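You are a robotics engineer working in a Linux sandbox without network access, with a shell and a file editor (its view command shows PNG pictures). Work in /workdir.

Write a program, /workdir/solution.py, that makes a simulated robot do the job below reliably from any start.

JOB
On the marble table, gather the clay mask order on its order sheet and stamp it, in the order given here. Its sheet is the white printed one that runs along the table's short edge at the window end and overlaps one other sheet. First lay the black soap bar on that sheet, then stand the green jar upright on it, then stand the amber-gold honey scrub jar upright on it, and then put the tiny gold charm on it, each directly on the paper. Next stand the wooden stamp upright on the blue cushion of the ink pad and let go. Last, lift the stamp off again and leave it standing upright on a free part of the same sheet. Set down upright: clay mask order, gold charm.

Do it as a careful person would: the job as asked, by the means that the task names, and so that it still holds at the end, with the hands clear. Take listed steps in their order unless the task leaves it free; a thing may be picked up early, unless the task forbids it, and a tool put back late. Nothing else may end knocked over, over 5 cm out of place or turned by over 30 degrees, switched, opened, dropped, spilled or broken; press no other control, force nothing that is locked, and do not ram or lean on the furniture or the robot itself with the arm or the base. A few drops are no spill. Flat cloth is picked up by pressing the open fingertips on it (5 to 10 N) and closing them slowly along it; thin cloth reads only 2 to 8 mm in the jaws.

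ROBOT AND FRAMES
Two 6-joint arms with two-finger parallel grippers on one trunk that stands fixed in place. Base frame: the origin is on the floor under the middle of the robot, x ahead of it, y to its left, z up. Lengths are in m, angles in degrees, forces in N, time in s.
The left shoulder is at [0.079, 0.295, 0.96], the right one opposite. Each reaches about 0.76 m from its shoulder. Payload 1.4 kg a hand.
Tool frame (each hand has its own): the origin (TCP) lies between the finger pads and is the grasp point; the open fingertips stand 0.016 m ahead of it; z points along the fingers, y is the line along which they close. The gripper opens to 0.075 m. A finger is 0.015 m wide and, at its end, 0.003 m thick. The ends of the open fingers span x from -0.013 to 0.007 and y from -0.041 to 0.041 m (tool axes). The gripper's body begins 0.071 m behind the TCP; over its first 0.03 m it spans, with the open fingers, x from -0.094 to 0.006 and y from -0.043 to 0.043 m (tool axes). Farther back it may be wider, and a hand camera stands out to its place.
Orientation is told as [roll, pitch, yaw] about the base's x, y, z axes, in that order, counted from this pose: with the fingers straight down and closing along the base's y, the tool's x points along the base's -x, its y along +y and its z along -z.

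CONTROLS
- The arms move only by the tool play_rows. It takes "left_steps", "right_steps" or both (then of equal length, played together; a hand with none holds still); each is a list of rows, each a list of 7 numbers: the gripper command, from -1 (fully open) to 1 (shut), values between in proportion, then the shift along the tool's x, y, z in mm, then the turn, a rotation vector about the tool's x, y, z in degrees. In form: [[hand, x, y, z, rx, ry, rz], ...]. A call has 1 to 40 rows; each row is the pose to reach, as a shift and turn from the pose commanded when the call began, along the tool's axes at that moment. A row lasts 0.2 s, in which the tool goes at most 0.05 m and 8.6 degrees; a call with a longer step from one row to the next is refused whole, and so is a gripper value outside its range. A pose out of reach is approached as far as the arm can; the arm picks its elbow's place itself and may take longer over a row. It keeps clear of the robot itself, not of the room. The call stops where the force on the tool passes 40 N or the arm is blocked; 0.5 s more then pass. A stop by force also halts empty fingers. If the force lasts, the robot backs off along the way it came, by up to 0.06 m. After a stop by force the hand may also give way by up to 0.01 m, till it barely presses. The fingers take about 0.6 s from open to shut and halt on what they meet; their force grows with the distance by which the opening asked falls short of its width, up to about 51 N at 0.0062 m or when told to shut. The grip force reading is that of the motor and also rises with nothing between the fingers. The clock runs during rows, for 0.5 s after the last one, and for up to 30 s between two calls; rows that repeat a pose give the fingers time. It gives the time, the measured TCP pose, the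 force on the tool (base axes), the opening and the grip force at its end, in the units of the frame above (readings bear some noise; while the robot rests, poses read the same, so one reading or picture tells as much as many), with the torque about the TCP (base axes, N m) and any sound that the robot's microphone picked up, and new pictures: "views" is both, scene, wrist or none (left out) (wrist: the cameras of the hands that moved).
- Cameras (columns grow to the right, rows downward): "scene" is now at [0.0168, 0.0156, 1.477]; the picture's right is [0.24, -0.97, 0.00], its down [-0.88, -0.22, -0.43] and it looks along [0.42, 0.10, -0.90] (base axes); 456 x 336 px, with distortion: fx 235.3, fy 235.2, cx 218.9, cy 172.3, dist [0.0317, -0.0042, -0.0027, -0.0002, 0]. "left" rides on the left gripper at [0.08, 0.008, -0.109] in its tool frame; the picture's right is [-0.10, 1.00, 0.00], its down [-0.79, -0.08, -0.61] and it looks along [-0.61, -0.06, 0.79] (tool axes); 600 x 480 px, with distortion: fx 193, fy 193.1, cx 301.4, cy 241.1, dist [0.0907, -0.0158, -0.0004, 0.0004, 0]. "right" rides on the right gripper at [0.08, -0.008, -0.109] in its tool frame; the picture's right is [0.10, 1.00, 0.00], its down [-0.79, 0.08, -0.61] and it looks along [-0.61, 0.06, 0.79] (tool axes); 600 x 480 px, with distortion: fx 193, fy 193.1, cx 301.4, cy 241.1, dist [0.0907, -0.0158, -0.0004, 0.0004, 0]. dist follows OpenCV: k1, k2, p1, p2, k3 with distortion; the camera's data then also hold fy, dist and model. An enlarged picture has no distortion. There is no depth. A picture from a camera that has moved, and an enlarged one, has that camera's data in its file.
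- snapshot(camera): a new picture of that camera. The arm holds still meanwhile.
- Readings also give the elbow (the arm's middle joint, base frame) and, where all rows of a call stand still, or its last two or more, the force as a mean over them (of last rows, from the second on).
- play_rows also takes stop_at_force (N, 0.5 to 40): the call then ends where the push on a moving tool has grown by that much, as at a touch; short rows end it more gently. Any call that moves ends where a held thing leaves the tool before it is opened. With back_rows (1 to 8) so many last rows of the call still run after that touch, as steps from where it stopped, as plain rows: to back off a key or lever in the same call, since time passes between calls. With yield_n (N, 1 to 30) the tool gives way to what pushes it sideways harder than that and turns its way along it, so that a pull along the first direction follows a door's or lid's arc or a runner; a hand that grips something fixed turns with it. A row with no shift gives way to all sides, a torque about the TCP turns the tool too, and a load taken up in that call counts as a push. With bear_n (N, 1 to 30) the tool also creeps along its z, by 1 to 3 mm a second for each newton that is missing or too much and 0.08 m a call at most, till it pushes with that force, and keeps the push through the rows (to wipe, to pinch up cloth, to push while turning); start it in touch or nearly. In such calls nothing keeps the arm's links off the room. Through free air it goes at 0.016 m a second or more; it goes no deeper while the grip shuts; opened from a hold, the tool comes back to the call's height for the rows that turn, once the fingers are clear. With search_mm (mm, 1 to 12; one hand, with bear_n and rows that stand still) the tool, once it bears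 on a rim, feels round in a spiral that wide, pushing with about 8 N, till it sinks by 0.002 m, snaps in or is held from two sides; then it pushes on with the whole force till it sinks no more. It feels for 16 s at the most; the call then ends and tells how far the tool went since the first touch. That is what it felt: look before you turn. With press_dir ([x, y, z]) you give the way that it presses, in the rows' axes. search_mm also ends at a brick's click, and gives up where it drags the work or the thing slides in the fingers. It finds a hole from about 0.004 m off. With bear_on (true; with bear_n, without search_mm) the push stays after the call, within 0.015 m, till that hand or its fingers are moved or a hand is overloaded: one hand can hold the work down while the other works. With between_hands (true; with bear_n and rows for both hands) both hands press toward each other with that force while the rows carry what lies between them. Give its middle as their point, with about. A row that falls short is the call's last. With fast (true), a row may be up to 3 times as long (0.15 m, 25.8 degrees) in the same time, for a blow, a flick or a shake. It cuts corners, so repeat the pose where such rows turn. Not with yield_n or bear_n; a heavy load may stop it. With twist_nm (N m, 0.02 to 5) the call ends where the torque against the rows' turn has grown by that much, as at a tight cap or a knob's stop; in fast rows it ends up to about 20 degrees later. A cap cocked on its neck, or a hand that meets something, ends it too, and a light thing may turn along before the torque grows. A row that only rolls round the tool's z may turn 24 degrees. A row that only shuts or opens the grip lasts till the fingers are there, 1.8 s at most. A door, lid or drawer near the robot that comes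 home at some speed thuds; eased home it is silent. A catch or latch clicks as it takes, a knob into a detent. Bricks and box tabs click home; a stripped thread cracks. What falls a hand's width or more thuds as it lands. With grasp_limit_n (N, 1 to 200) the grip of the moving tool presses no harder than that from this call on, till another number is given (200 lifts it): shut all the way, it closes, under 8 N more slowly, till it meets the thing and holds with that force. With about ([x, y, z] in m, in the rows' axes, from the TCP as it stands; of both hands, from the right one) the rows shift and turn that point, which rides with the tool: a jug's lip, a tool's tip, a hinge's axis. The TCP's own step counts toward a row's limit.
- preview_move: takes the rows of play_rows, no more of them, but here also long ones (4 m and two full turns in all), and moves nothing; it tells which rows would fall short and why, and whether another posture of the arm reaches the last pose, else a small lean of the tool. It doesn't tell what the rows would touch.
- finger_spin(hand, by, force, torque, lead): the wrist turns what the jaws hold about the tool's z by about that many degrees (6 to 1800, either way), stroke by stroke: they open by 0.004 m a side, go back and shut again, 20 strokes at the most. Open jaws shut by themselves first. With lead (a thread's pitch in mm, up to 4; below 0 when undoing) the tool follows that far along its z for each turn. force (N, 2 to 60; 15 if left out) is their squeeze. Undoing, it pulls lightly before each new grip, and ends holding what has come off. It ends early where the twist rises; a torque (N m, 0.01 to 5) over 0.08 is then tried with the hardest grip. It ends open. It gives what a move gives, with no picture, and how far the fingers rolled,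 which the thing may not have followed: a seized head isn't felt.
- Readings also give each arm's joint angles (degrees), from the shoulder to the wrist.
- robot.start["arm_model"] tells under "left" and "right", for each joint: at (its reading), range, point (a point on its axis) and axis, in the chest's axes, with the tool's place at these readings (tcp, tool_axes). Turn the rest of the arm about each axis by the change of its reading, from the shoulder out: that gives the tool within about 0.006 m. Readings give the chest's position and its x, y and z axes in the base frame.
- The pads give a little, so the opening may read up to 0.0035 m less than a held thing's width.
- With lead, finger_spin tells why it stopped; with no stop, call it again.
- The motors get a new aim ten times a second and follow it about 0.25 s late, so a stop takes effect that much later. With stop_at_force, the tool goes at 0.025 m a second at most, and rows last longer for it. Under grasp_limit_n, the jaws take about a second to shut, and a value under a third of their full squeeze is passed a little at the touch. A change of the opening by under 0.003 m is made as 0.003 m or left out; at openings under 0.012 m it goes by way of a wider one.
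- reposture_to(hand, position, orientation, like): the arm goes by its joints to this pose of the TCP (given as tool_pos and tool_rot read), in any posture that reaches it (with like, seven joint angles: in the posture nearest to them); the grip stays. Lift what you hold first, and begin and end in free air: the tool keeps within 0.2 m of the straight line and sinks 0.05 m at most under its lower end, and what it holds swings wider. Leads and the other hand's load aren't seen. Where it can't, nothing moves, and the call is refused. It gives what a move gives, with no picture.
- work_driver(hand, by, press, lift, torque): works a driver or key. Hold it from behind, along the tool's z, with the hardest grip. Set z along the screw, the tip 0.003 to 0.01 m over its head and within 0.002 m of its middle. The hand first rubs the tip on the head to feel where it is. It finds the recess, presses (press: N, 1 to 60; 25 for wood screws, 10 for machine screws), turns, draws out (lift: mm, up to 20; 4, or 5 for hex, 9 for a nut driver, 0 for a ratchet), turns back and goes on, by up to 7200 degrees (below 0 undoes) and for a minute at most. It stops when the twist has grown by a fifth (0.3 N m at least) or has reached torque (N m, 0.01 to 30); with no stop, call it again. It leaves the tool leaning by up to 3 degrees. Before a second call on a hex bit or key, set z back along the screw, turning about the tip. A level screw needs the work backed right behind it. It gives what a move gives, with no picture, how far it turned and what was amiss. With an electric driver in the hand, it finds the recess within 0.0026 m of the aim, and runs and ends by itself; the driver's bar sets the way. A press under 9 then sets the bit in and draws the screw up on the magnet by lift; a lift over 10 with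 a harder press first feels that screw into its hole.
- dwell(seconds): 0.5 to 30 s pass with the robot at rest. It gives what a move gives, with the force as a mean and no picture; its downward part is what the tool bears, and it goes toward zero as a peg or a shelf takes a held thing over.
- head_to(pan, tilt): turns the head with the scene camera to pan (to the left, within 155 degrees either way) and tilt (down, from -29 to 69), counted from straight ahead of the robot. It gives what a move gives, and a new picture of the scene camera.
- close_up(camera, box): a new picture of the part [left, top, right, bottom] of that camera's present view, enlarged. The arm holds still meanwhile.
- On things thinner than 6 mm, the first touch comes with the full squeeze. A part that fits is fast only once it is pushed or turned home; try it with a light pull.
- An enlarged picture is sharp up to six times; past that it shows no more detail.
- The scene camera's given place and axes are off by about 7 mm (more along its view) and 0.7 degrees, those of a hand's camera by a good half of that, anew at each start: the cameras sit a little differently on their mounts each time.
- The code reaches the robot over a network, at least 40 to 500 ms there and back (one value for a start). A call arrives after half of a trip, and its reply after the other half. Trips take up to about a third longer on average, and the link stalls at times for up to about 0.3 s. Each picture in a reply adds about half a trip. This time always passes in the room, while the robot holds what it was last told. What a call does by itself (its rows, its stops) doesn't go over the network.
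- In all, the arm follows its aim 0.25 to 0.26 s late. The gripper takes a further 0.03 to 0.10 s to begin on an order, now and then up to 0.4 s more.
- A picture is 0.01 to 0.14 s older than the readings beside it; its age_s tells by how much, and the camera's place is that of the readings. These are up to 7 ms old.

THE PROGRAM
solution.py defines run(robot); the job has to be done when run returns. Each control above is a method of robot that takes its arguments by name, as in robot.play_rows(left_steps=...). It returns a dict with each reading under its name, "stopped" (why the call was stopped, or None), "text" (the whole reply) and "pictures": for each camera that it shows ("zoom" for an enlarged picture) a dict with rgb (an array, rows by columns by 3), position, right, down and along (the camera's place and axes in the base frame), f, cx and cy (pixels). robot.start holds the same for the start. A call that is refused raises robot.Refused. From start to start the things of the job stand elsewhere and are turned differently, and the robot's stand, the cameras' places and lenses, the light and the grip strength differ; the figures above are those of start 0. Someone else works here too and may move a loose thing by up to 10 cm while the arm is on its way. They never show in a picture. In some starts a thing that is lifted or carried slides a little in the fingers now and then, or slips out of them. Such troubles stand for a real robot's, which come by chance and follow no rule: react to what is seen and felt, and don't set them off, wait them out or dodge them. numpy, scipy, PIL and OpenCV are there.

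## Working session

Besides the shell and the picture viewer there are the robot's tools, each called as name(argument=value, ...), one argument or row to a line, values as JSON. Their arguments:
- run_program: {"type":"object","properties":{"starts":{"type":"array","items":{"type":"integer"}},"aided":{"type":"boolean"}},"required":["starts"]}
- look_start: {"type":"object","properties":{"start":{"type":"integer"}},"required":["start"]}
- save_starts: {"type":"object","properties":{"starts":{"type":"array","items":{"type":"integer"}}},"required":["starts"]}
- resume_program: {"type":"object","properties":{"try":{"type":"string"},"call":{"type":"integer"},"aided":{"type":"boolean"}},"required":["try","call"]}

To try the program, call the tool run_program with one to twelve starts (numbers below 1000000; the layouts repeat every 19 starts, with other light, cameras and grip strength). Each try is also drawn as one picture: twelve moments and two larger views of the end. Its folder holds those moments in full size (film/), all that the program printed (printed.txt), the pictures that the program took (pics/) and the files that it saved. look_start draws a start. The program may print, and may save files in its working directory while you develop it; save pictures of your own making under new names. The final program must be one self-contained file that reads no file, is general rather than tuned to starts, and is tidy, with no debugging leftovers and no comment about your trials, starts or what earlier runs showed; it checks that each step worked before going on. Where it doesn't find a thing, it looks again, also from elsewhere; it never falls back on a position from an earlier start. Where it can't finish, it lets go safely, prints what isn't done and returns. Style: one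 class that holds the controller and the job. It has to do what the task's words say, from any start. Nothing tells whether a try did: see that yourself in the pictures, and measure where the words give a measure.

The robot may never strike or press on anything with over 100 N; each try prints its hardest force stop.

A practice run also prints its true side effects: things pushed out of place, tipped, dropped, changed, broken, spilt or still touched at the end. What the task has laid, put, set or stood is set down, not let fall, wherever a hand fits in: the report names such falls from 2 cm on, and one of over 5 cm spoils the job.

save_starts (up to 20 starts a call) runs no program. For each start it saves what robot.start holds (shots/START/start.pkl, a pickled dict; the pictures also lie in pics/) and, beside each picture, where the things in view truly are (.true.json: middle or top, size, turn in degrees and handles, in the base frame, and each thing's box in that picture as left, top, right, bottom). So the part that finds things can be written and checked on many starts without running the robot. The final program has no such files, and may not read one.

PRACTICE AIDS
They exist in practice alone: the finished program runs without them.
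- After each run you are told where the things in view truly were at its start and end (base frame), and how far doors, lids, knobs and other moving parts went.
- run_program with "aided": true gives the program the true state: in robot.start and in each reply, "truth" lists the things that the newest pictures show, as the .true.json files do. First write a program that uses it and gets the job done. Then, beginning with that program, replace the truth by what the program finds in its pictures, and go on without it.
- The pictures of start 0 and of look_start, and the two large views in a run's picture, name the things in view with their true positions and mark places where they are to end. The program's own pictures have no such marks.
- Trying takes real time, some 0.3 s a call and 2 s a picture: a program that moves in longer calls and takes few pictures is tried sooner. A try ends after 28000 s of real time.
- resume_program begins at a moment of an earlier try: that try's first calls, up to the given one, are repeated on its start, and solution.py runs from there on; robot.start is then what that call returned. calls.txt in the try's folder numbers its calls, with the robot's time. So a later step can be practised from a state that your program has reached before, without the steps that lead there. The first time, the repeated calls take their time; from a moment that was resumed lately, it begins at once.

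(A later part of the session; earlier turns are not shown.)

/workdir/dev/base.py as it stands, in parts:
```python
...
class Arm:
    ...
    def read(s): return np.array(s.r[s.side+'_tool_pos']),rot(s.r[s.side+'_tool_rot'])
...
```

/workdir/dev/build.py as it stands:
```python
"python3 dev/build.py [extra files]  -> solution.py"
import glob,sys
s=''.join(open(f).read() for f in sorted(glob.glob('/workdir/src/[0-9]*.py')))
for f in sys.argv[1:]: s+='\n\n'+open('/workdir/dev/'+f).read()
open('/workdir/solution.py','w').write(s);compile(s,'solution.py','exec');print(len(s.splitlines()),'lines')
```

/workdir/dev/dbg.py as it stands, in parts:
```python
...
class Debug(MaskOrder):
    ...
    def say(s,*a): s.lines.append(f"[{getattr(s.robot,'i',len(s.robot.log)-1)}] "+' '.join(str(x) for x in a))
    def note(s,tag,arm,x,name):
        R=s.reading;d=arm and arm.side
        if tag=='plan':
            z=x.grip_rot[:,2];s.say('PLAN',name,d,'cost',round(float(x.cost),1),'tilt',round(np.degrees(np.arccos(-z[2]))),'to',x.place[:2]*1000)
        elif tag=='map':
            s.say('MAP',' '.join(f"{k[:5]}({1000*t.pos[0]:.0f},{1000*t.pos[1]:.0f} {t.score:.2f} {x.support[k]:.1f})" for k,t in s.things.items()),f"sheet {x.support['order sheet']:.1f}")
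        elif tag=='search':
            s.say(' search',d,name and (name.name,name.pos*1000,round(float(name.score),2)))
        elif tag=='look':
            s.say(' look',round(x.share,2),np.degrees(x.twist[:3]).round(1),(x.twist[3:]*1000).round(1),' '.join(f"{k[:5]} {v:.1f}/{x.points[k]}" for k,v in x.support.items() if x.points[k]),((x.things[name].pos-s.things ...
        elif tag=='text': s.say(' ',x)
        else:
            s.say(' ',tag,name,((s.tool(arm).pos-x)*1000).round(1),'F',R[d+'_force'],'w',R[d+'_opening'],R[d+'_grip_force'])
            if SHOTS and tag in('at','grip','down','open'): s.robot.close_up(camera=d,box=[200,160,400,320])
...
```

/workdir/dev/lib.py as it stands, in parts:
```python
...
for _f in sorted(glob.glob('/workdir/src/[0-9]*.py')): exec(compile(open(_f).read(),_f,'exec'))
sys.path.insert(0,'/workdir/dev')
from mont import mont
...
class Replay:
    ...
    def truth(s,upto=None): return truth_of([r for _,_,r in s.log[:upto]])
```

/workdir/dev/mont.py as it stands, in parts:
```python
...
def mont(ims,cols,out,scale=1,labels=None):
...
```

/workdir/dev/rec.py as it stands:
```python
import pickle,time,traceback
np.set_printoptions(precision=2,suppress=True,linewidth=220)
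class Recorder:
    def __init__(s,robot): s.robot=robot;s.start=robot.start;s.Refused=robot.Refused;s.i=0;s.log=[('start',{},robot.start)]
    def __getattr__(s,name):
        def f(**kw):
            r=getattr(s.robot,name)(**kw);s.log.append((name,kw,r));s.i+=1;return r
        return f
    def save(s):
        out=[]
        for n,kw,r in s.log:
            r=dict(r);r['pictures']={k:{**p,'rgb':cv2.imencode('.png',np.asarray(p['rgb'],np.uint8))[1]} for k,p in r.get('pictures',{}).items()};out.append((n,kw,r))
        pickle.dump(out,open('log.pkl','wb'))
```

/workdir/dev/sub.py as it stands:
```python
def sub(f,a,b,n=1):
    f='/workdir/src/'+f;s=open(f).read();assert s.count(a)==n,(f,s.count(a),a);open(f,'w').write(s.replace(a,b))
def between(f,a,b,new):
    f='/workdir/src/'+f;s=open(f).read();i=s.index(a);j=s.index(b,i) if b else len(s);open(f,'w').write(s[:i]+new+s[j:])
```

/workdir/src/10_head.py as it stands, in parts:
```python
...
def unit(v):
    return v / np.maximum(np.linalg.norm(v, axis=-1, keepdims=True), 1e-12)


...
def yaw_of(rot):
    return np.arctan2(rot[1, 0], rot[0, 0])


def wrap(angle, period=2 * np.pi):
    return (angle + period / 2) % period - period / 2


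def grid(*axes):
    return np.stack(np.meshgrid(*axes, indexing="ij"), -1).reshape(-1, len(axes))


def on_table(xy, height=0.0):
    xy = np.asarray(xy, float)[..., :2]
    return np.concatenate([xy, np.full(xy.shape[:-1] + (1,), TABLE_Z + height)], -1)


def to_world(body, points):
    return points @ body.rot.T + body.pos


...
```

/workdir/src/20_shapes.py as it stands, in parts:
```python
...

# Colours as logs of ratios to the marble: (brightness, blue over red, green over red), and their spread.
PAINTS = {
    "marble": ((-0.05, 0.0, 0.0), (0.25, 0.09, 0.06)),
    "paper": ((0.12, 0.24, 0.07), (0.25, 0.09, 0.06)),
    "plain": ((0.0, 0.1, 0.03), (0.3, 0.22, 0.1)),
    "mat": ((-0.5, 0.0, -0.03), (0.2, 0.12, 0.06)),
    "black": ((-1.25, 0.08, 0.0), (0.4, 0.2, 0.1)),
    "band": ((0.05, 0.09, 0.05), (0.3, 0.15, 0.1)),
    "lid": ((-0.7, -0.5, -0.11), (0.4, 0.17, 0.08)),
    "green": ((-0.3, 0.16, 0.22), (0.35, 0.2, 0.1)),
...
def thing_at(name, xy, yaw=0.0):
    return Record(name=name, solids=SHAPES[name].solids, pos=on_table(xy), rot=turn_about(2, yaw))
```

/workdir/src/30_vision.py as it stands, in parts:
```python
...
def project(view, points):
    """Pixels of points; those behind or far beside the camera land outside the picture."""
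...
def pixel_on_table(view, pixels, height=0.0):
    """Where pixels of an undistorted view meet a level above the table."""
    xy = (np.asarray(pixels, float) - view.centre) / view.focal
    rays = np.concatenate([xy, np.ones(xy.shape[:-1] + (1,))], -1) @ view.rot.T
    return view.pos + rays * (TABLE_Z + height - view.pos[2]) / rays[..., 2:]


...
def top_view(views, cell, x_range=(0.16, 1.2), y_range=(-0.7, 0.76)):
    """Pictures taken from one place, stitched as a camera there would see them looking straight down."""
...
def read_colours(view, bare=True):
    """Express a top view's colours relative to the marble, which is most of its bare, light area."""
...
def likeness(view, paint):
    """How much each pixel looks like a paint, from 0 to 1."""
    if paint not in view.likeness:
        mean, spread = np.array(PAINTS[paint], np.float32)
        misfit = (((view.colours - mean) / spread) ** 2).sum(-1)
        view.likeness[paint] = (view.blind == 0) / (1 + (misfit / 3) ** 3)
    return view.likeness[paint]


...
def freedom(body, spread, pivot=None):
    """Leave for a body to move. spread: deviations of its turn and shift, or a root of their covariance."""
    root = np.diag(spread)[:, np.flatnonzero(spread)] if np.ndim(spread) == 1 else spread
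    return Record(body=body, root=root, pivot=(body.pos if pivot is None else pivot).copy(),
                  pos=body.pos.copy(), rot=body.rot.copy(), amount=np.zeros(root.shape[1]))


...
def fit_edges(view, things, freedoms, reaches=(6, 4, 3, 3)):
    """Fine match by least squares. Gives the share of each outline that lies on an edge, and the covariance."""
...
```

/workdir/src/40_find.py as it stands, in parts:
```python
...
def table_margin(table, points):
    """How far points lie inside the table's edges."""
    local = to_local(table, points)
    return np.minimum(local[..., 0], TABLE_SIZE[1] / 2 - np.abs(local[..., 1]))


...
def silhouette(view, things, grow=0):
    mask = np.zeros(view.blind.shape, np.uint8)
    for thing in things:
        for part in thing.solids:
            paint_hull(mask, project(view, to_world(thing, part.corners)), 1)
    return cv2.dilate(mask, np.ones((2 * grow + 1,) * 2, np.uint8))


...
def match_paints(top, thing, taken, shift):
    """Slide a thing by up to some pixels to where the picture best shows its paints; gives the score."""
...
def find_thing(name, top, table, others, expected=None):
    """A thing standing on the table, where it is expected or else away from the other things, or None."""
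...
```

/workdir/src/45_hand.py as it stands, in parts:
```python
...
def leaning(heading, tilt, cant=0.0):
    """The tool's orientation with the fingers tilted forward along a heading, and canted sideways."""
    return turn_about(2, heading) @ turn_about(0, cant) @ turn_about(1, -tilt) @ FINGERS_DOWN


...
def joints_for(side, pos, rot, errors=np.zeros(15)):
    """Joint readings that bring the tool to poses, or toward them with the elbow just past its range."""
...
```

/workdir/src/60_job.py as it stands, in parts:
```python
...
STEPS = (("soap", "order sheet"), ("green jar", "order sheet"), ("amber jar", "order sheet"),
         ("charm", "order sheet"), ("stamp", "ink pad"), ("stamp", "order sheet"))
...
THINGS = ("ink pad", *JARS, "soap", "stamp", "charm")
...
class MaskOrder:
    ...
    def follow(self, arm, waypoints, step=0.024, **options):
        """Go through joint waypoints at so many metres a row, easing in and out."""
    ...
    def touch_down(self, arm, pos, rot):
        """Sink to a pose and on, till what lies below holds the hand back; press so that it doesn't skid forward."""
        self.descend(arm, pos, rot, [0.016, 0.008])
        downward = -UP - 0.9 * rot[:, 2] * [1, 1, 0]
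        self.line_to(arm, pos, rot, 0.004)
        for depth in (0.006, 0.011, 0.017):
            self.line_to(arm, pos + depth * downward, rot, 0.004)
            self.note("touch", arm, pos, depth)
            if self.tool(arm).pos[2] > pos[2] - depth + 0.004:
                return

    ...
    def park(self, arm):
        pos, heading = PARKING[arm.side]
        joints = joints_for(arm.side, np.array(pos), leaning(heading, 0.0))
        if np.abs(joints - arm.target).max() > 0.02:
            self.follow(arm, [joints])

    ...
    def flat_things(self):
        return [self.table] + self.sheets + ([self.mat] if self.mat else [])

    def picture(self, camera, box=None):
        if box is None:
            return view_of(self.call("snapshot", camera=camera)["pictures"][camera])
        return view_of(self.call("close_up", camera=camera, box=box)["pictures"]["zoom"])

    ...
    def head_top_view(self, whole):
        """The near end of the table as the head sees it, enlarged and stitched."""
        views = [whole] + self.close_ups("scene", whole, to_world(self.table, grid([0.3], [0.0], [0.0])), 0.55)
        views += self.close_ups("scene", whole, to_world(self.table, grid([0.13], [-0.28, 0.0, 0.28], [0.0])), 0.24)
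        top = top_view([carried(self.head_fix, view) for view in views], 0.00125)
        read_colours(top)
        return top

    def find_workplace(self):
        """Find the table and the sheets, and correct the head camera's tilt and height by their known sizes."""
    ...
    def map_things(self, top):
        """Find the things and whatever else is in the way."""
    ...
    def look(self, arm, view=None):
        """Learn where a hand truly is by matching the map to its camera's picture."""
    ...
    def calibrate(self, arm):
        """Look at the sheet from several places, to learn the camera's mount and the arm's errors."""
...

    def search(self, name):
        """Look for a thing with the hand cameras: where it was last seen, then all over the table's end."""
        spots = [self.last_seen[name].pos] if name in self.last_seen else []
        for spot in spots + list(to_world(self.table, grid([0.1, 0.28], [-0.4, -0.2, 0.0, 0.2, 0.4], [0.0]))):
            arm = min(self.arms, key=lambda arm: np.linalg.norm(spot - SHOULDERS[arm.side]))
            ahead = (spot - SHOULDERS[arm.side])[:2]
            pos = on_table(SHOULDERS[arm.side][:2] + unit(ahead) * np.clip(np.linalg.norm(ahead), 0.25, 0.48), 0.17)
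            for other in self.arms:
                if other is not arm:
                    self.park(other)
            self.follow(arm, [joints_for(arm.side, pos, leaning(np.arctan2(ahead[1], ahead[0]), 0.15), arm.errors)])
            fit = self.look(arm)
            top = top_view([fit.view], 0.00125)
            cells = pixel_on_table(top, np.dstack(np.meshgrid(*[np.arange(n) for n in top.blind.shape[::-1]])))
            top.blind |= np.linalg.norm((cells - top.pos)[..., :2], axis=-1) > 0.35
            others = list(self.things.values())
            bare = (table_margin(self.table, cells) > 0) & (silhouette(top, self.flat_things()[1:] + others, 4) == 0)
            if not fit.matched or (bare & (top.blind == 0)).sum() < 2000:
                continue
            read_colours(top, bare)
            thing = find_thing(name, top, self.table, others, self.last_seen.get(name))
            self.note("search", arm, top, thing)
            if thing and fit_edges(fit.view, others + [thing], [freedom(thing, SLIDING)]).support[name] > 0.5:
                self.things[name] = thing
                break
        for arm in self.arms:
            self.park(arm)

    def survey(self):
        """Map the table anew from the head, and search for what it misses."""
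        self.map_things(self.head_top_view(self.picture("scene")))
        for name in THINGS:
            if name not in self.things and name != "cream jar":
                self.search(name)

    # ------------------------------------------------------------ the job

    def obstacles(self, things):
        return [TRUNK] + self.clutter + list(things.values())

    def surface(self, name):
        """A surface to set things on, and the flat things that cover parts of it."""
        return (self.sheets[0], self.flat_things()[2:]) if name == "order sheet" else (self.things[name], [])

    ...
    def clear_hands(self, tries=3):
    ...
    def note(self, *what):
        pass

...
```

```bash
cd /workdir && cat > /tmp/e2.py <<'EOF'
import sys; sys.path.insert(0,'/workdir/dev')
from sub import *
sub('60_job.py','for depth in (0.006, 0.011, 0.017):','for depth in (0.007, 0.012, 0.018):')
between('60_job.py','    def search(self, name):','    # ------------------------------------------------------------ the job','''    def inspect(self, spot):
        """A top view round a spot by the nearer hand's camera, and that camera's own view; or None."""
        arm = min(self.arms, key=lambda arm: np.linalg.norm(spot - SHOULDERS[arm.side]))
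        ahead = (spot - SHOULDERS[arm.side])[:2]
        pos = on_table(SHOULDERS[arm.side][:2] + unit(ahead) * np.clip(np.linalg.norm(ahead), 0.25, 0.48), 0.17)
        for other in self.arms:
            if other is not arm:
                self.park(other)
        self.follow(arm, [joints_for(arm.side, pos, leaning(np.arctan2(ahead[1], ahead[0]), 0.15), arm.errors)])
        fit = self.look(arm)
        top = top_view([fit.view], 0.00125)
        cells = pixel_on_table(top, np.dstack(np.meshgrid(*[np.arange(n) for n in top.blind.shape[::-1]])))
        top.blind |= np.linalg.norm((cells - top.pos)[..., :2], axis=-1) > 0.35
        covered = silhouette(top, self.flat_things()[1:] + list(self.things.values()), 4)
        bare = (table_margin(self.table, cells) > 0) & (covered == 0)
        if not fit.matched or (bare & (top.blind == 0)).sum() < 2000:
            return None
        read_colours(top, bare)
        return top, fit.view

    def search(self, name):
        """Look for a thing with the hand cameras: where it was or seems to be, then all over the table's end."""
        clues = [thing for thing in (self.last_seen.get(name), self.things.pop(name, None)) if thing]
        sweep = to_world(self.table, grid([0.1, 0.28], [-0.4, -0.2, 0.0, 0.2, 0.4], [0.0]))
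        for top, view in filter(None, map(self.inspect, [clue.pos for clue in clues] + list(sweep))):
            others = list(self.things.values())
            thing = find_thing(name, top, self.table, others, self.last_seen.get(name))
            self.note("search", None, top, thing)
            if thing and fit_edges(view, others + [thing], [freedom(thing, SLIDING)]).support[name] > 0.5:
                self.things[name] = thing
                break
        for arm in self.arms:
            self.park(arm)

    def survey(self):
        """Map the table anew from the head, and check with the hands on what is missing or seems to have moved."""
        expected = dict(self.things)
        self.map_things(self.head_top_view(self.picture("scene")))
        for name in THINGS:
            found, before = self.things.get(name), expected.get(name)
            if name != "cream jar" and (not found or before and np.linalg.norm(found.pos - before.pos) > 0.02):
                self.search(name)

''')
sub('../dev/dbg.py',"s.say(' search',d,","s.say(' search',")
EOF
python3 /tmp/e2.py; cat > dev/t15.py <<'EOF'
"replay the hand pictures of a run through inspect-like search for every thing"
exec(open('/workdir/dev/lib.py').read())
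EOF
cat > dev/x_search.py <<'EOF'
class Debug(Debug):
    def work(s):
        s.clear_hands();s.map_things(s.find_workplace())
        for arm in s.arms: s.calibrate(arm)
        for name in THINGS:
            old=s.things.pop(name,None);s.last_seen.pop(name,None)
            if old is None: s.say('head misses',name);continue
            s.things[name]=old
            s.search(name);new=s.things.get(name)
            print(name,None if new is None else (((new.pos-old.pos)*1000).round(1),round(np.degrees(wrap(yaw_of(new.rot)-yaw_of(old.rot),SHAPES[name].period or 1e-9))),round(float(new.score),2)),s.robot.i)
            s.things[name]=new or old
        s.done=list(STEPS)
EOF
python3 dev/build.py rec.py dbg.py x_search.py
```

```text
1431 lines
```

run_program(
  starts=[31,37],
  aided=true,
)

```text
start 31: the program ran to its end; ended at 164 s after 59 calls; force stops 0; side effects: none; picture: runs/017_start31/film.png
truly, at the start (base frame, m): soap bar middle [0.712, -0.252, 0.772], turned 60.0 degrees; clay mask order sheet middle [0.599, 0.056, 0.76], its own corners [[0.571, 0.236, 0.76], [0.42, 0.09, 0.76], [0.626, -0.123, 0.76], [0.777, 0.022, 0.76]], 100% lying open; clay mask jar middle [0.495, -0.056, 0.784], turned -135.0 degrees; scrub jar middle [0.431, 0.007, 0.786], turned -135.0 degrees; small gold charm middle [0.576, -0.153, 0.769], turned 102.0 degrees; rubber stamp middle [0.448, 0.255, 0.798], turned -92.0 degrees; ink pad top [0.349, 0.146, 0.774], turned -135.0 degrees; ink pad middle [0.374, 0.12, 0.768], turned -135.0 degrees; jar lid middle [0.431, 0.007, 0.809], turned -135.0 degrees; jar lid middle [0.491, 0.371, 0.807], turned -120.0 degrees; cream jar middle [0.491, 0.371, 0.785], turned -120.0 degrees; jar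 lid middle [0.495, -0.056, 0.805], turned -135.0 degrees
truly, at the end (base frame, m): soap bar middle [0.712, -0.252, 0.772], turned 60.0 degrees; clay mask order sheet middle [0.599, 0.056, 0.76], its own corners [[0.571, 0.236, 0.76], [0.42, 0.09, 0.76], [0.626, -0.123, 0.76], [0.777, 0.022, 0.76]], 100% lying open; clay mask jar middle [0.495, -0.056, 0.784], turned -135.0 degrees; scrub jar middle [0.431, 0.007, 0.786], turned -135.0 degrees; small gold charm middle [0.576, -0.153, 0.769], turned 102.0 degrees; rubber stamp middle [0.448, 0.255, 0.798], turned -92.0 degrees; ink pad top [0.349, 0.146, 0.774], turned -135.0 degrees; jar lid middle [0.491, 0.371, 0.807], turned -120.0 degrees; cream jar middle [0.491, 0.371, 0.785], turned -120.0 degrees
ink pad (array([-0.6, -1.9,  0. ]), 1, 0.85) 36
green jar (array([-0.7, -0.2,  0. ]), 0, 0.95) 39
amber jar (array([-0.7,  0.6,  0. ]), 0, 0.77) 47
cream jar (array([0.6, 0.2, 0. ]), 0, 0.83) 50
soap (array([-0.3,  0.8,  0. ]), 0, 0.85) 53
stamp (array([0.8, 0.4, 0. ]), 1, 0.93) 56
charm (array([ 0.3, -0.4,  0. ]), 0, 0.87) 59

start 37: the program ran to its end; ended at 205 s after 68 calls; force stops 0; side effects: none; picture: runs/017_start37/film.png
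truly, at the start (base frame, m): soap bar middle [0.528, -0.204, 0.772], turned -104.0 degrees; clay mask order sheet middle [0.663, 0.016, 0.76], its own corners [[0.771, 0.163, 0.76], [0.561, 0.167, 0.76], [0.555, -0.13, 0.76], [0.765, -0.134, 0.76]], 100% lying open; clay mask jar middle [0.51, 0.01, 0.784], turned 180.0 degrees; scrub jar middle [0.51, 0.1, 0.786], turned 180.0 degrees; small gold charm middle [0.546, -0.103, 0.769], turned -133.0 degrees; rubber stamp middle [0.661, 0.315, 0.798], turned 21.0 degrees; ink pad top [0.5, 0.292, 0.774], turned -89.0 degrees; jar lid middle [0.51, 0.1, 0.809], turned 180.0 degrees; ink pad middle [0.536, 0.293, 0.768], turned -89.0 degrees; jar lid middle [0.51, 0.01, 0.805], turned 180.0 degrees
truly, at the end (base frame, m): soap bar middle [0.528, -0.204, 0.772], turned -104.0 degrees; clay mask order sheet middle [0.663, 0.016, 0.76], its own corners [[0.771, 0.163, 0.76], [0.561, 0.167, 0.76], [0.555, -0.13, 0.76], [0.765, -0.134, 0.76]], 100% lying open; clay mask jar middle [0.51, 0.01, 0.784], turned 180.0 degrees; scrub jar middle [0.51, 0.1, 0.786], turned 180.0 degrees; rubber stamp middle [0.661, 0.315, 0.798], turned 21.0 degrees; ink pad top [0.5, 0.292, 0.774], turned -89.0 degrees; ink pad middle [0.536, 0.293, 0.768], turned -89.0 degrees
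ink pad (array([-0.3,  1.7,  0. ]), 0, 0.82) 26
green jar (array([-0. , -0.3,  0. ]), 0, 0.88) 29
amber jar (array([ 0.5, -0. ,  0. ]), 0, 0.87) 32
cream jar None 59
soap (array([0.5, 0.3, 0. ]), 0, 0.88) 62
stamp (array([1.7, 0.2, 0. ]), -3, 0.78) 65
charm (array([0.8, 0. , 0. ]), 0, 0.86) 68
```

```bash
cd /workdir && cat runs/017_start31/notes.txt runs/017_start37/notes.txt; ls runs/017_start37 runs/017_start37/pics | head -60
```

```text
[7] MAP ink p(344,143 0.88 0.7) green(487,-60 0.93 0.9) amber(424,4 0.93 0.8) cream(486,367 0.92 1.0) soap(703,-257 0.93 1.0) stamp(441,252 0.92 0.8) charm(568,-157 0.88 1.0) sheet 1.0
[35]  search ('ink pad', array([344.76, 143.5 , 760.  ]), 0.85)
[38]  search ('green jar', array([485.77, -59.01, 760.  ]), 0.95)
[41]  search None
[44]  search None
[46]  search ('amber jar', array([421.88,   3.92, 760.  ]), 0.77)
[49]  search ('cream jar', array([481.61, 367.32, 760.  ]), 0.83)
[52]  search ('soap', array([ 704.85, -253.84,  760.  ]), 0.85)
[55]  search ('stamp', array([443.06, 252.26, 760.  ]), 0.93)
[58]  search ('charm', array([ 568.39, -156.04,  760.  ]), 0.87)
[7] MAP ink p(500,288 0.86 0.6) green(508,8 0.82 0.9) amber(509,97 0.78 0.9) cream(810,312 0.85 0.9) soap(526,-206 0.88 1.0) stamp(660,311 0.79 0.9) charm(545,-105 0.91 1.0) sheet 1.0
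[25]  search ('ink pad', array([500.12, 288.64, 760.  ]), 0.82)
[28]  search ('green jar', array([505.86,   6.69, 760.  ]), 0.88)
[31]  search ('amber jar', array([508.44,  98.06, 760.  ]), 0.87)
[34]  search None
[37]  search ('cream jar', array([ 588.11, -299.89,  760.  ]), 0.45)
[39]  search ('cream jar', array([ 593.21, -324.19,  760.  ]), 0.46)
[42]  search None
[44]  search None
[46]  search ('cream jar', array([498.7 , 600.42, 760.  ]), 0.56)
[49]  search ('cream jar', array([ 587.42, -303.03,  760.  ]), 0.45)
[51]  search ('cream jar', array([ 617.64, -342.  ,  760.  ]), 0.47)
[54]  search None
[56]  search None
[58]  search ('cream jar', array([576.96, 594.88, 760.  ]), 0.56)
[61]  search ('soap', array([ 527.94, -203.74,  760.  ]), 0.88)
[64]  search ('stamp', array([667.46, 313.01, 760.  ]), 0.78)
[67]  search ('charm', array([ 545.16, -104.85,  760.  ]), 0.86)
runs/017_start37:
calls.txt
film
film.png
log.pkl
notes.txt
pics
printed.txt
solution.py

runs/017_start37/pics:
000_left.json
000_left.png
000_right.json
000_right.png
000_scene.json
000_scene.png
004_scene.json
004_scene.png
005_zoom.json
005_zoom.png
006_zoom.json
006_zoom.png
007_zoom.json
007_zoom.png
008_zoom.json
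008_zoom.png
011_left.json
011_left.png
013_left.json
013_left.png
016_left.json
016_left.png
018_left.json
018_left.png
023_right.json
023_right.png
025_right.json
025_right.png
028_right.json
028_right.png
032_left.json
032_left.png
037_left.json
037_left.png
042_left.json
042_left.png
046_left.json
046_left.png
050_right.json
050_right.png
053_right.json
053_right.png
057_left.json
057_left.png
060_left.json
060_left.png
062_left.json
062_left.png
066_right.json
```

```bash
cd /workdir && cat runs/017_start31/calls.txt | sed -n 38,48p | cut -c1-100; ls runs/017_start31/pics | grep png | tail -12 | tr '\n' ' '; cat dev/mont.py
```

```text
38 89.0 s snapshot
39 95.9 s play_rows
40 102.3 s play_rows
41 102.5 s snapshot
42 109.6 s play_rows
43 114.3 s play_rows
44 114.5 s snapshot
45 117.2 s play_rows
46 117.4 s snapshot
47 123.4 s play_rows
48 127.3 s play_rows
035_right.png 038_right.png 040_right.png 044_left.png 049_right.png 054_left.png 058_right.png 061_right.png 065_left.png 069_right.png 073_left.png 077_right.png import sys,cv2,numpy as np
def mont(ims,cols,out,scale=1,labels=None):
    ims=[cv2.imread(i) if isinstance(i,str) else i for i in ims]
    ims=[cv2.resize(i,None,fx=scale,fy=scale,interpolation=cv2.INTER_CUBIC if scale>1 else cv2.INTER_AREA) for i in ims]
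    h=max(i.shape[0] for i in ims);w=max(i.shape[1] for i in ims)
    rows=(len(ims)+cols-1)//cols;M=np.zeros((rows*h,cols*w,3),np.uint8)
    for k,i in enumerate(ims):
        y,x=k//cols*h,k%cols*w;M[y:y+i.shape[0],x:x+i.shape[1]]=i
        cv2.putText(M,str(labels[k] if labels else k),(x+4,y+16),0,0.5,(0,255,0),1)
    cv2.imwrite(out,M)
if __name__=='__main__':
    fs=sys.argv[4:];mont(fs,int(sys.argv[2]),sys.argv[1],float(sys.argv[3]),[f.split('/')[-1][:-4] for f in fs])
```

```bash
cd /workdir && python3 dev/mont.py v/a.png 3 0.9 runs/017_start31/pics/0{49,54,58}_*.png
```

```text
(no output)
```

View /workdir/v/a.png

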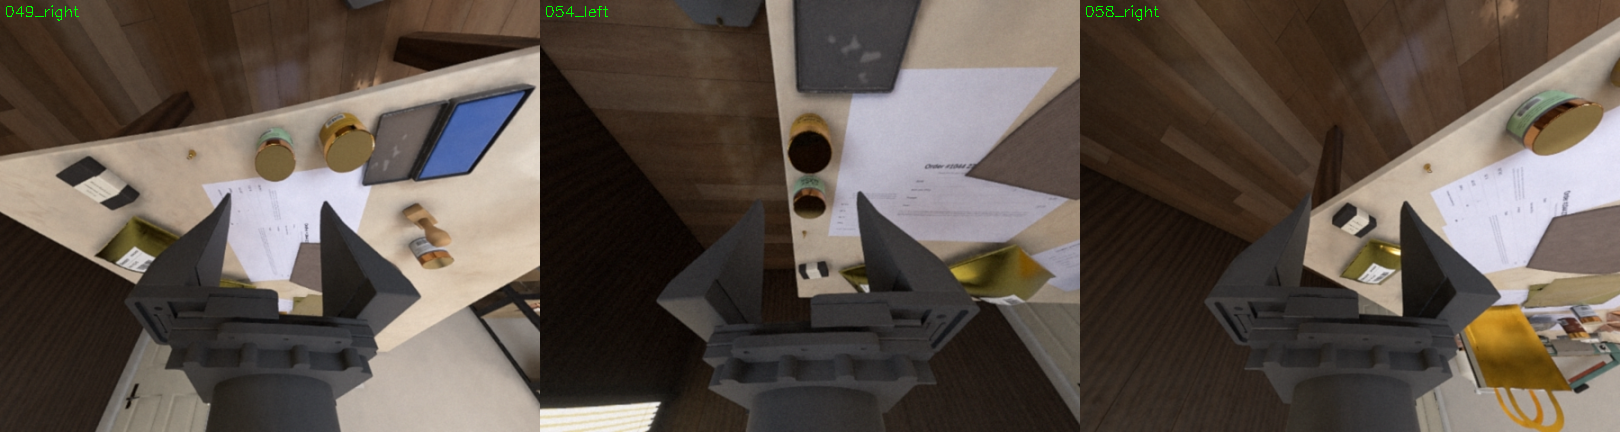

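```bash
cd /workdir && cat > dev/t15.py <<'EOF'
"replay a run with the search test; draw each search's top view"
exec(open('/workdir/dev/lib.py').read())
exec(open('dev/rec.py').read());exec(open('dev/dbg.py').read());exec(open('dev/x_search.py').read())
ims=[]
class D2(Debug):
    def note(s,tag,arm,x,name):
        if tag!='search': return
        top=x;T=s.robot.truth();n=s.cur
        p=s.last_seen.get(n) or s.keep
        out=[]
        for j in JARS:
            t=thing_at(j,p.pos);out.append(round(float(match_paints(top,t,silhouette(top,list(s.things.values()),1),4)),2))
        print(s.robot.i,n,name and round(float(name.score),2),out)
        c=project(top,p.pos).astype(int);im=np.clip(top.rgb[...,::-1],0,255).astype(np.uint8)
        ims.append(cv2.getRectSubPix(im,(160,160),tuple(map(float,c))))
    def search(s,name):
        s.cur=name;s.keep=s.things[name];super().search(name)
J=D2(Replay(sys.argv[1]))
try: J.work()
except EOFError: pass
mont(ims,5,'v/a.png',2)
EOF
OMP_NUM_THREADS=1 python3 dev/t15.py 017_start31
```

```text
35 ink pad 0.85 [0.01, 0.0, 0.01]
ink pad (array([-0.6, -1.9,  0. ]), 1, 0.85) 36
38 green jar 0.95 [0.94, 0.45, 0.82]
green jar (array([-0.7, -0.2,  0. ]), 0, 0.95) 39
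41 amber jar None [0.15, 0.36, 0.25]
44 amber jar None [0.0, 0.0, 0.0]
46 amber jar 0.77 [0.36, 0.78, 0.48]
amber jar (array([-0.7,  0.6,  0. ]), 0, 0.77) 47
49 cream jar 0.83 [0.66, 0.4, 0.83]
cream jar (array([0.6, 0.2, 0. ]), 0, 0.83) 50
52 soap 0.85 [0.08, 0.03, 0.13]
soap (array([-0.3,  0.8,  0. ]), 0, 0.85) 53
55 stamp 0.93 [0.4, 0.33, 0.73]
stamp (array([0.8, 0.4, 0. ]), 1, 0.93) 56
58 charm 0.87 [0.13, 0.07, 0.24]
charm (array([ 0.3, -0.4,  0. ]), 0, 0.87) 59
```

View /workdir/v/a.png

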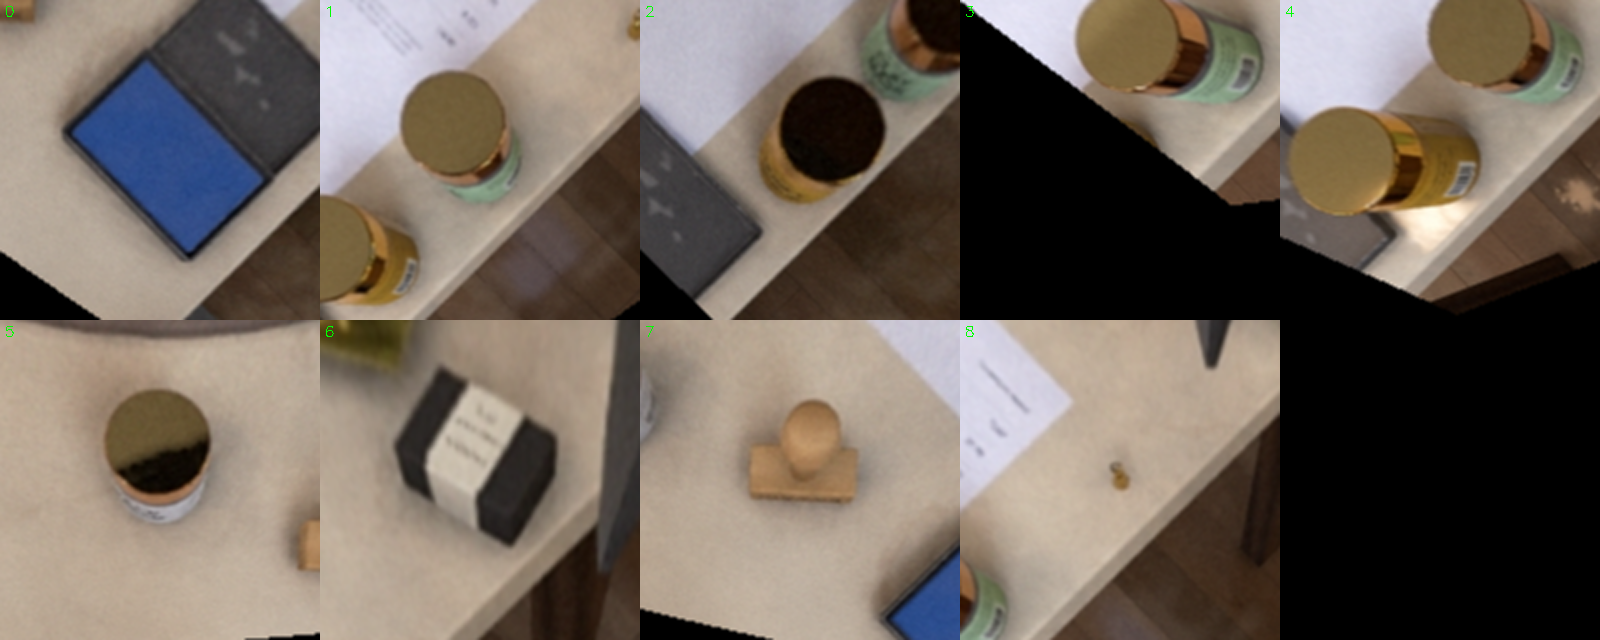

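```bash
cd /workdir && cat > /tmp/e3.py <<'EOF'
import sys; sys.path.insert(0,'/workdir/dev')
from sub import *
sub('20_shapes.py','''"lid": ((-0.7, -0.5, -0.11), (0.4, 0.17, 0.08)),''','''"lid": ((-0.7, -0.5, -0.11), (0.4, 0.17, 0.08), (-2.0, -0.45, -0.2), (0.5, 0.3, 0.25)),''')
sub('20_shapes.py','''and their spread.
''','''and their spread.
# The lids have a second shade, for when they mirror something dark.
''')
sub('30_vision.py','''        mean, spread = np.array(PAINTS[paint], np.float32)
        misfit = (((view.colours - mean) / spread) ** 2).sum(-1)
''','''        shades = np.array(PAINTS[paint], np.float32).reshape(-1, 2, 3)
        misfit = np.min([(((view.colours - mean) / spread) ** 2).sum(-1) for mean, spread in shades], axis=0)
''')
EOF
python3 /tmp/e3.py; python3 dev/build.py rec.py dbg.py
```

```text
1418 lines
```

run_program(
  starts=[28,30,31,32,33,34,35,36],
  aided=true,
)

```text
start 28: the program ran to its end; ended at 329 s after 182 calls; force stops 0; side effects: none; picture: runs/018_start28/film.png
truly, at the start (base frame, m): soap bar middle [0.656, -0.205, 0.772], turned 170.0 degrees; clay mask order sheet middle [0.563, 0.092, 0.76], its own corners [[0.536, 0.271, 0.76], [0.385, 0.126, 0.76], [0.591, -0.088, 0.76], [0.742, 0.058, 0.76]], 100% lying open; clay mask jar middle [0.46, -0.021, 0.784], turned -135.0 degrees; scrub jar middle [0.396, 0.042, 0.786], turned -135.0 degrees; small gold charm middle [0.555, -0.09, 0.769], turned 61.0 degrees; rubber stamp middle [0.367, 0.306, 0.798], turned 80.0 degrees; ink pad top [0.319, 0.156, 0.774], turned 57.0 degrees; jar lid middle [0.396, 0.042, 0.809], turned -135.0 degrees; ink pad middle [0.289, 0.176, 0.768], turned 57.0 degrees; jar lid middle [0.46, -0.021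, 0.805], turned -135.0 degrees; jar lid middle [0.456, 0.407, 0.807], turned -120.0 degrees; cream jar middle [0.456, 0.407, 0.785], turned -120.0 degrees
truly, at the end (base frame, m): soap bar middle [0.57, 0.014, 0.772], turned -131.0 degrees; clay mask order sheet middle [0.562, 0.091, 0.76], its own corners [[0.529, 0.27, 0.76], [0.382, 0.12, 0.76], [0.594, -0.088, 0.76], [0.741, 0.062, 0.76]], 100% lying open; clay mask jar middle [0.522, 0.066, 0.785], turned -123.0 degrees; scrub jar middle [0.524, 0.186, 0.787], turned -124.0 degrees; small gold charm middle [0.427, 0.127, 0.77], turned 82.0 degrees; rubber stamp middle [0.474, 0.12, 0.799], turned 63.0 degrees; ink pad top [0.319, 0.156, 0.774], turned 56.0 degrees; jar lid middle [0.456, 0.407, 0.807], turned -120.0 degrees; cream jar middle [0.456, 0.407, 0.785], turned -120.0 degrees; ink pad middle [0.289, 0.176, 0.768], turned 56.0 degrees

start 30: the program ran to its end; ended at 392 s after 183 calls; force stops 0; side effects: none; picture: runs/018_start30/film.png
truly, at the start (base frame, m): soap bar middle [0.536, -0.241, 0.772], turned 91.0 degrees; clay mask order sheet middle [0.663, 0.016, 0.76], its own corners [[0.771, 0.163, 0.76], [0.561, 0.167, 0.76], [0.555, -0.13, 0.76], [0.765, -0.134, 0.76]], 100% lying open; clay mask jar middle [0.51, 0.01, 0.784], turned 180.0 degrees; scrub jar middle [0.51, 0.1, 0.786], turned 180.0 degrees; small gold charm middle [0.538, -0.113, 0.769], turned 99.0 degrees; rubber stamp middle [0.661, 0.266, 0.798], turned -63.0 degrees; ink pad top [0.502, 0.305, 0.774], turned -76.0 degrees; jar lid middle [0.51, 0.1, 0.809], turned 180.0 degrees; jar lid middle [0.51, 0.01, 0.805], turned 180.0 degrees; ink pad middle [0.537, 0.314, 0.768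], turned -76.0 degrees
truly, at the end (base frame, m): soap bar middle [0.614, -0.053, 0.772], turned 72.0 degrees; clay mask order sheet middle [0.663, 0.015, 0.76], its own corners [[0.772, 0.161, 0.76], [0.562, 0.166, 0.76], [0.555, -0.131, 0.76], [0.765, -0.136, 0.76]], 100% lying open; clay mask jar middle [0.618, 0.039, 0.785], turned 167.0 degrees; scrub jar middle [0.701, 0.112, 0.787], turned 163.0 degrees; rubber stamp middle [0.593, 0.108, 0.799], turned -92.0 degrees; ink pad top [0.502, 0.305, 0.774], turned -76.0 degrees; ink pad middle [0.537, 0.314, 0.768], turned -76.0 degrees

start 31: the program ran to its end; ended at 365 s after 187 calls; force stops 0; side effects: none; picture: runs/018_start31/film.png
truly, at the start (base frame, m): soap bar middle [0.712, -0.252, 0.772], turned 60.0 degrees; clay mask order sheet middle [0.599, 0.056, 0.76], its own corners [[0.571, 0.236, 0.76], [0.42, 0.09, 0.76], [0.626, -0.123, 0.76], [0.777, 0.022, 0.76]], 100% lying open; clay mask jar middle [0.495, -0.056, 0.784], turned -135.0 degrees; scrub jar middle [0.431, 0.007, 0.786], turned -135.0 degrees; small gold charm middle [0.576, -0.153, 0.769], turned 102.0 degrees; rubber stamp middle [0.448, 0.255, 0.798], turned -92.0 degrees; ink pad top [0.349, 0.146, 0.774], turned -135.0 degrees; ink pad middle [0.374, 0.12, 0.768], turned -135.0 degrees; jar lid middle [0.431, 0.007, 0.809], turned -135.0 degrees; jar lid middle [0.491, 0.371, 0.807], turned -120.0 degrees; cream jar middle [0.491, 0.371, 0.785], turned -120.0 degrees; jar lid middle [0.495, -0.056, 0.805], turned -135.0 degrees
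truly, at the end (base frame, m): soap bar middle [0.633, -0.045, 0.772], turned 50.0 degrees; clay mask order sheet middle [0.599, 0.056, 0.76], its own corners [[0.571, 0.236, 0.76], [0.42, 0.09, 0.76], [0.626, -0.123, 0.76], [0.777, 0.023, 0.76]], 100% lying open; clay mask jar middle [0.577, 0.016, 0.785], turned -135.0 degrees; scrub jar middle [0.568, 0.158, 0.787], turned -113.0 degrees; small gold charm middle [0.519, 0.047, 0.77], turned 104.0 degrees; rubber stamp middle [0.51, 0.103, 0.799], turned -122.0 degrees; ink pad top [0.349, 0.145, 0.774], turned -135.0 degrees; jar lid middle [0.491, 0.371, 0.807], turned -120.0 degrees; cream jar middle [0.491, 0.371, 0.785], turned -120.0 degrees

start 32: the program ran to its end; ended at 406 s after 164 calls; force stops 0; side effects: soap bar tipped; picture: runs/018_start32/film.png
truly, at the start (base frame, m): soap bar middle [0.638, -0.256, 0.772], turned -93.0 degrees; clay mask order sheet middle [0.563, 0.021, 0.76], its own corners [[0.536, 0.201, 0.76], [0.385, 0.055, 0.76], [0.591, -0.159, 0.76], [0.742, -0.013, 0.76]], 100% lying open; clay mask jar middle [0.46, -0.092, 0.784], turned -135.0 degrees; scrub jar middle [0.396, -0.028, 0.786], turned -135.0 degrees; small gold charm middle [0.542, -0.151, 0.769], turned 60.0 degrees; rubber stamp middle [0.432, 0.158, 0.798], turned -120.0 degrees; ink pad top [0.32, 0.086, 0.774], turned 50.0 degrees; ink pad middle [0.292, 0.109, 0.768], turned 50.0 degrees; jar lid middle [0.396, -0.028, 0.809], turned -135.0 degrees; jar lid middle [0.456, 0.336, 0.807], turned -120.0 degrees; jar lid middle [0.46, -0.092, 0.805], turned -135.0 degrees; cream jar middle [0.456, 0.336, 0.785], turned -120.0 degrees
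truly, at the end (base frame, m): soap bar middle [0.597, -0.079, 0.772], turned 45.0 degrees; clay mask order sheet middle [0.56, 0.018, 0.76], its own corners [[0.538, 0.198, 0.76], [0.383, 0.057, 0.76], [0.583, -0.163, 0.76], [0.738, -0.021, 0.76]], 100% lying open; clay mask jar middle [0.521, -0.001, 0.785], turned -127.0 degrees; scrub jar middle [0.41, -0.014, 0.786], turned -131.0 degrees; small gold charm middle [0.542, -0.151, 0.769], turned 60.0 degrees; rubber stamp middle [0.432, 0.158, 0.798], turned -120.0 degrees; ink pad top [0.32, 0.086, 0.774], turned 50.0 degrees; jar lid middle [0.456, 0.336, 0.807], turned -120.0 degrees; cream jar middle [0.456, 0.336, 0.785], turned -120.0 degrees
Setback: the fingers shut to 47 mm on the amber jar.
Setback: the fingers shut to 46 mm on the amber jar.
Setback: the fingers shut to 47 mm on the amber jar.
Setback: the fingers shut to 47 mm on the amber jar.
Setback: the fingers shut to 47 mm on the amber jar.
Not done: the amber jar onto the order sheet.
Not done: the charm onto the order sheet.
Not done: the stamp onto the ink pad.
Not done: the stamp onto the order sheet.

start 33: the program ran to its end; ended at 199 s after 99 calls; force stops 0; side effects: soap bar was dropped, not set down; soap bar was let fall 10 cm into its place; picture: runs/018_start33/film.png
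truly, at the start (base frame, m): soap bar middle [0.69, -0.313, 0.772], turned 134.0 degrees; clay mask order sheet middle [0.599, -0.014, 0.76], its own corners [[0.571, 0.165, 0.76], [0.42, 0.02, 0.76], [0.626, -0.194, 0.76], [0.777, -0.048, 0.76]], 100% lying open; clay mask jar middle [0.495, -0.127, 0.784], turned -135.0 degrees; scrub jar middle [0.431, -0.064, 0.786], turned -135.0 degrees; rubber stamp middle [0.416, 0.25, 0.798], turned 125.0 degrees; ink pad top [0.244, 0.153, 0.774], turned -105.0 degrees; ink pad middle [0.279, 0.144, 0.768], turned -105.0 degrees; jar lid middle [0.431, -0.064, 0.809], turned -135.0 degrees; jar lid middle [0.491, 0.301, 0.807], turned -120.0 degrees; cream jar middle [0.491, 0.301, 0.785], turned -120.0 degrees; jar lid middle [0.495, -0.127, 0.805], turned -135.0 degrees
truly, at the end (base frame, m): soap bar middle [0.739, -0.132, 0.772], turned -24.0 degrees; clay mask order sheet middle [0.601, -0.014, 0.76], its own corners [[0.57, 0.165, 0.76], [0.422, 0.017, 0.76], [0.631, -0.194, 0.76], [0.78, -0.045, 0.76]], 100% lying open; clay mask jar middle [0.495, -0.127, 0.784], turned -135.0 degrees; scrub jar middle [0.431, -0.064, 0.786], turned -135.0 degrees; small gold charm middle [0.701, -0.18, 0.769], turned 96.0 degrees; rubber stamp middle [0.416, 0.25, 0.798], turned 125.0 degrees; ink pad top [0.244, 0.153, 0.774], turned -105.0 degrees; jar lid middle [0.491, 0.301, 0.807], turned -120.0 degrees; cream jar middle [0.491, 0.301, 0.785], turned -120.0 degrees; ink pad middle [0.279, 0.144, 0.768], turned -105.0 degrees
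Setback: there is no way to bring the soap to the order sheet.
Setback: there is no way to bring the soap to the order sheet.
Setback: there is no way to bring the soap to the order sheet.
Setback: there is no way to bring the soap to the order sheet.
Not done: the soap onto the order sheet.
Not done: the green jar onto the order sheet.
Not done: the amber jar onto the order sheet.
Not done: the charm onto the order sheet.
Not done: the stamp onto the ink pad.
Not done: the stamp onto the order sheet.

start 34: the program ran to its end; ended at 414 s after 187 calls; force stops 0; side effects: none; picture: runs/018_start34/film.png
truly, at the start (base frame, m): soap bar middle [0.692, -0.232, 0.772], turned -114.0 degrees; clay mask order sheet middle [0.634, 0.021, 0.76], its own corners [[0.607, 0.201, 0.76], [0.455, 0.055, 0.76], [0.662, -0.159, 0.76], [0.813, -0.013, 0.76]], 100% lying open; clay mask jar middle [0.53, -0.092, 0.784], turned -135.0 degrees; scrub jar middle [0.467, -0.028, 0.786], turned -135.0 degrees; rubber stamp middle [0.448, 0.248, 0.798], turned -1.0 degrees; ink pad top [0.343, 0.102, 0.774], turned -9.0 degrees; ink pad middle [0.349, 0.138, 0.768], turned -9.0 degrees; jar lid middle [0.467, -0.028, 0.809], turned -135.0 degrees; jar lid middle [0.53, -0.092, 0.805], turned -135.0 degrees; jar lid middle [0.527, 0.336, 0.807], turned -120.0 degrees; cream jar middle [0.527, 0.336, 0.785], turned -120.0 degrees
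truly, at the end (base frame, m): soap bar middle [0.657, -0.07, 0.772], turned -134.0 degrees; clay mask order sheet middle [0.634, 0.021, 0.76], its own corners [[0.608, 0.201, 0.76], [0.456, 0.056, 0.76], [0.66, -0.159, 0.76], [0.813, -0.015, 0.76]], 100% lying open; clay mask jar middle [0.548, 0.046, 0.785], turned -148.0 degrees; scrub jar middle [0.602, -0.012, 0.787], turned -136.0 degrees; small gold charm middle [0.501, 0.054, 0.77], turned 91.0 degrees; rubber stamp middle [0.587, 0.124, 0.799], turned 43.0 degrees; ink pad top [0.343, 0.102, 0.774], turned -9.0 degrees; jar lid middle [0.527, 0.336, 0.807], turned -120.0 degrees; cream jar middle [0.527, 0.336, 0.785], turned -120.0 degrees

start 35: the program ran to its end; ended at 354 s after 185 calls; force stops 0; side effects: none; picture: runs/018_start35/film.png
truly, at the start (base frame, m): soap bar middle [0.66, -0.23, 0.772], turned -27.0 degrees; clay mask order sheet middle [0.599, 0.056, 0.76], its own corners [[0.571, 0.236, 0.76], [0.42, 0.09, 0.76], [0.626, -0.123, 0.76], [0.777, 0.022, 0.76]], 100% lying open; clay mask jar middle [0.495, -0.057, 0.784], turned -135.0 degrees; scrub jar middle [0.431, 0.007, 0.786], turned -135.0 degrees; rubber stamp middle [0.438, 0.148, 0.798], turned -132.0 degrees; ink pad top [0.343, 0.278, 0.774], turned -177.0 degrees; jar lid middle [0.431, 0.007, 0.809], turned -135.0 degrees; ink pad middle [0.345, 0.242, 0.768], turned -177.0 degrees; jar lid middle [0.495, -0.057, 0.805], turned -135.0 degrees; jar lid middle [0.491, 0.371, 0.807], turned -120.0 degrees; cream jar middle [0.491, 0.371, 0.785], turned -120.0 degrees
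truly, at the end (base frame, m): soap bar middle [0.621, -0.034, 0.772], turned 48.0 degrees; clay mask order sheet middle [0.599, 0.056, 0.76], its own corners [[0.573, 0.236, 0.76], [0.421, 0.091, 0.76], [0.626, -0.124, 0.76], [0.778, 0.022, 0.76]], 100% lying open; clay mask jar middle [0.57, 0.024, 0.785], turned -117.0 degrees; scrub jar middle [0.562, 0.149, 0.787], turned -116.0 degrees; small gold charm middle [0.516, 0.045, 0.77], turned 47.0 degrees; rubber stamp middle [0.506, 0.087, 0.799], turned -172.0 degrees; ink pad top [0.343, 0.278, 0.774], turned -177.0 degrees; jar lid middle [0.491, 0.371, 0.807], turned -120.0 degrees; ink pad middle [0.345, 0.242, 0.768], turned -177.0 degrees; cream jar middle [0.491, 0.371, 0.785], turned -120.0 degrees

start 36: the program ran to its end; ended at 365 s after 197 calls; force stops 0; side effects: none; picture: runs/018_start36/film.png
truly, at the start (base frame, m): soap bar middle [0.671, -0.217, 0.772], turned 64.0 degrees; clay mask order sheet middle [0.563, 0.092, 0.76], its own corners [[0.536, 0.272, 0.76], [0.385, 0.126, 0.76], [0.591, -0.088, 0.76], [0.742, 0.058, 0.76]], 100% lying open; clay mask jar middle [0.46, -0.021, 0.784], turned -135.0 degrees; scrub jar middle [0.396, 0.043, 0.786], turned -135.0 degrees; small gold charm middle [0.525, -0.097, 0.769], turned 46.0 degrees; rubber stamp middle [0.403, 0.303, 0.798], turned -22.0 degrees; ink pad top [0.283, 0.21, 0.774], turned -46.0 degrees; ink pad middle [0.309, 0.235, 0.768], turned -46.0 degrees; jar lid middle [0.396, 0.043, 0.809], turned -135.0 degrees; jar lid middle [0.456, 0.407, 0.807], turned -120.0 degrees; jar lid middle [0.46, -0.021, 0.805], turned -135.0 degrees; cream jar middle [0.456, 0.407, 0.785], turned -120.0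 degrees; bath salts order sheet middle [0.715, 0.16, 0.76], its own corners [[0.68, -0.018, 0.76], [0.894, 0.188, 0.76], [0.749, 0.339, 0.76], [0.535, 0.133, 0.76]], 100% lying open; placemat middle [0.691, 0.399, 0.762], its own corners [[0.608, 0.622, 0.762], [0.544, 0.395, 0.762], [0.62, 0.173, 0.763], [0.817, 0.394, 0.762]], 100% lying open
truly, at the end (base frame, m): soap bar middle [0.585, 0.001, 0.772], turned 45.0 degrees; clay mask order sheet middle [0.566, 0.093, 0.76], its own corners [[0.544, 0.274, 0.76], [0.388, 0.133, 0.76], [0.587, -0.087, 0.76], [0.743, 0.053, 0.76]], 100% lying open; clay mask jar middle [0.54, 0.056, 0.785], turned -143.0 degrees; scrub jar middle [0.541, 0.197, 0.787], turned -112.0 degrees; small gold charm middle [0.467, 0.099, 0.77], turned 54.0 degrees; rubber stamp middle [0.478, 0.14, 0.799], turned -8.0 degrees; ink pad top [0.283, 0.21, 0.774], turned -46.0 degrees; jar lid middle [0.456, 0.407, 0.807], turned -120.0 degrees; cream jar middle [0.456, 0.407, 0.785], turned -120.0 degrees; ink pad middle [0.309, 0.235, 0.768], turned -46.0 degrees
Setback: the charm is not where it was.
```

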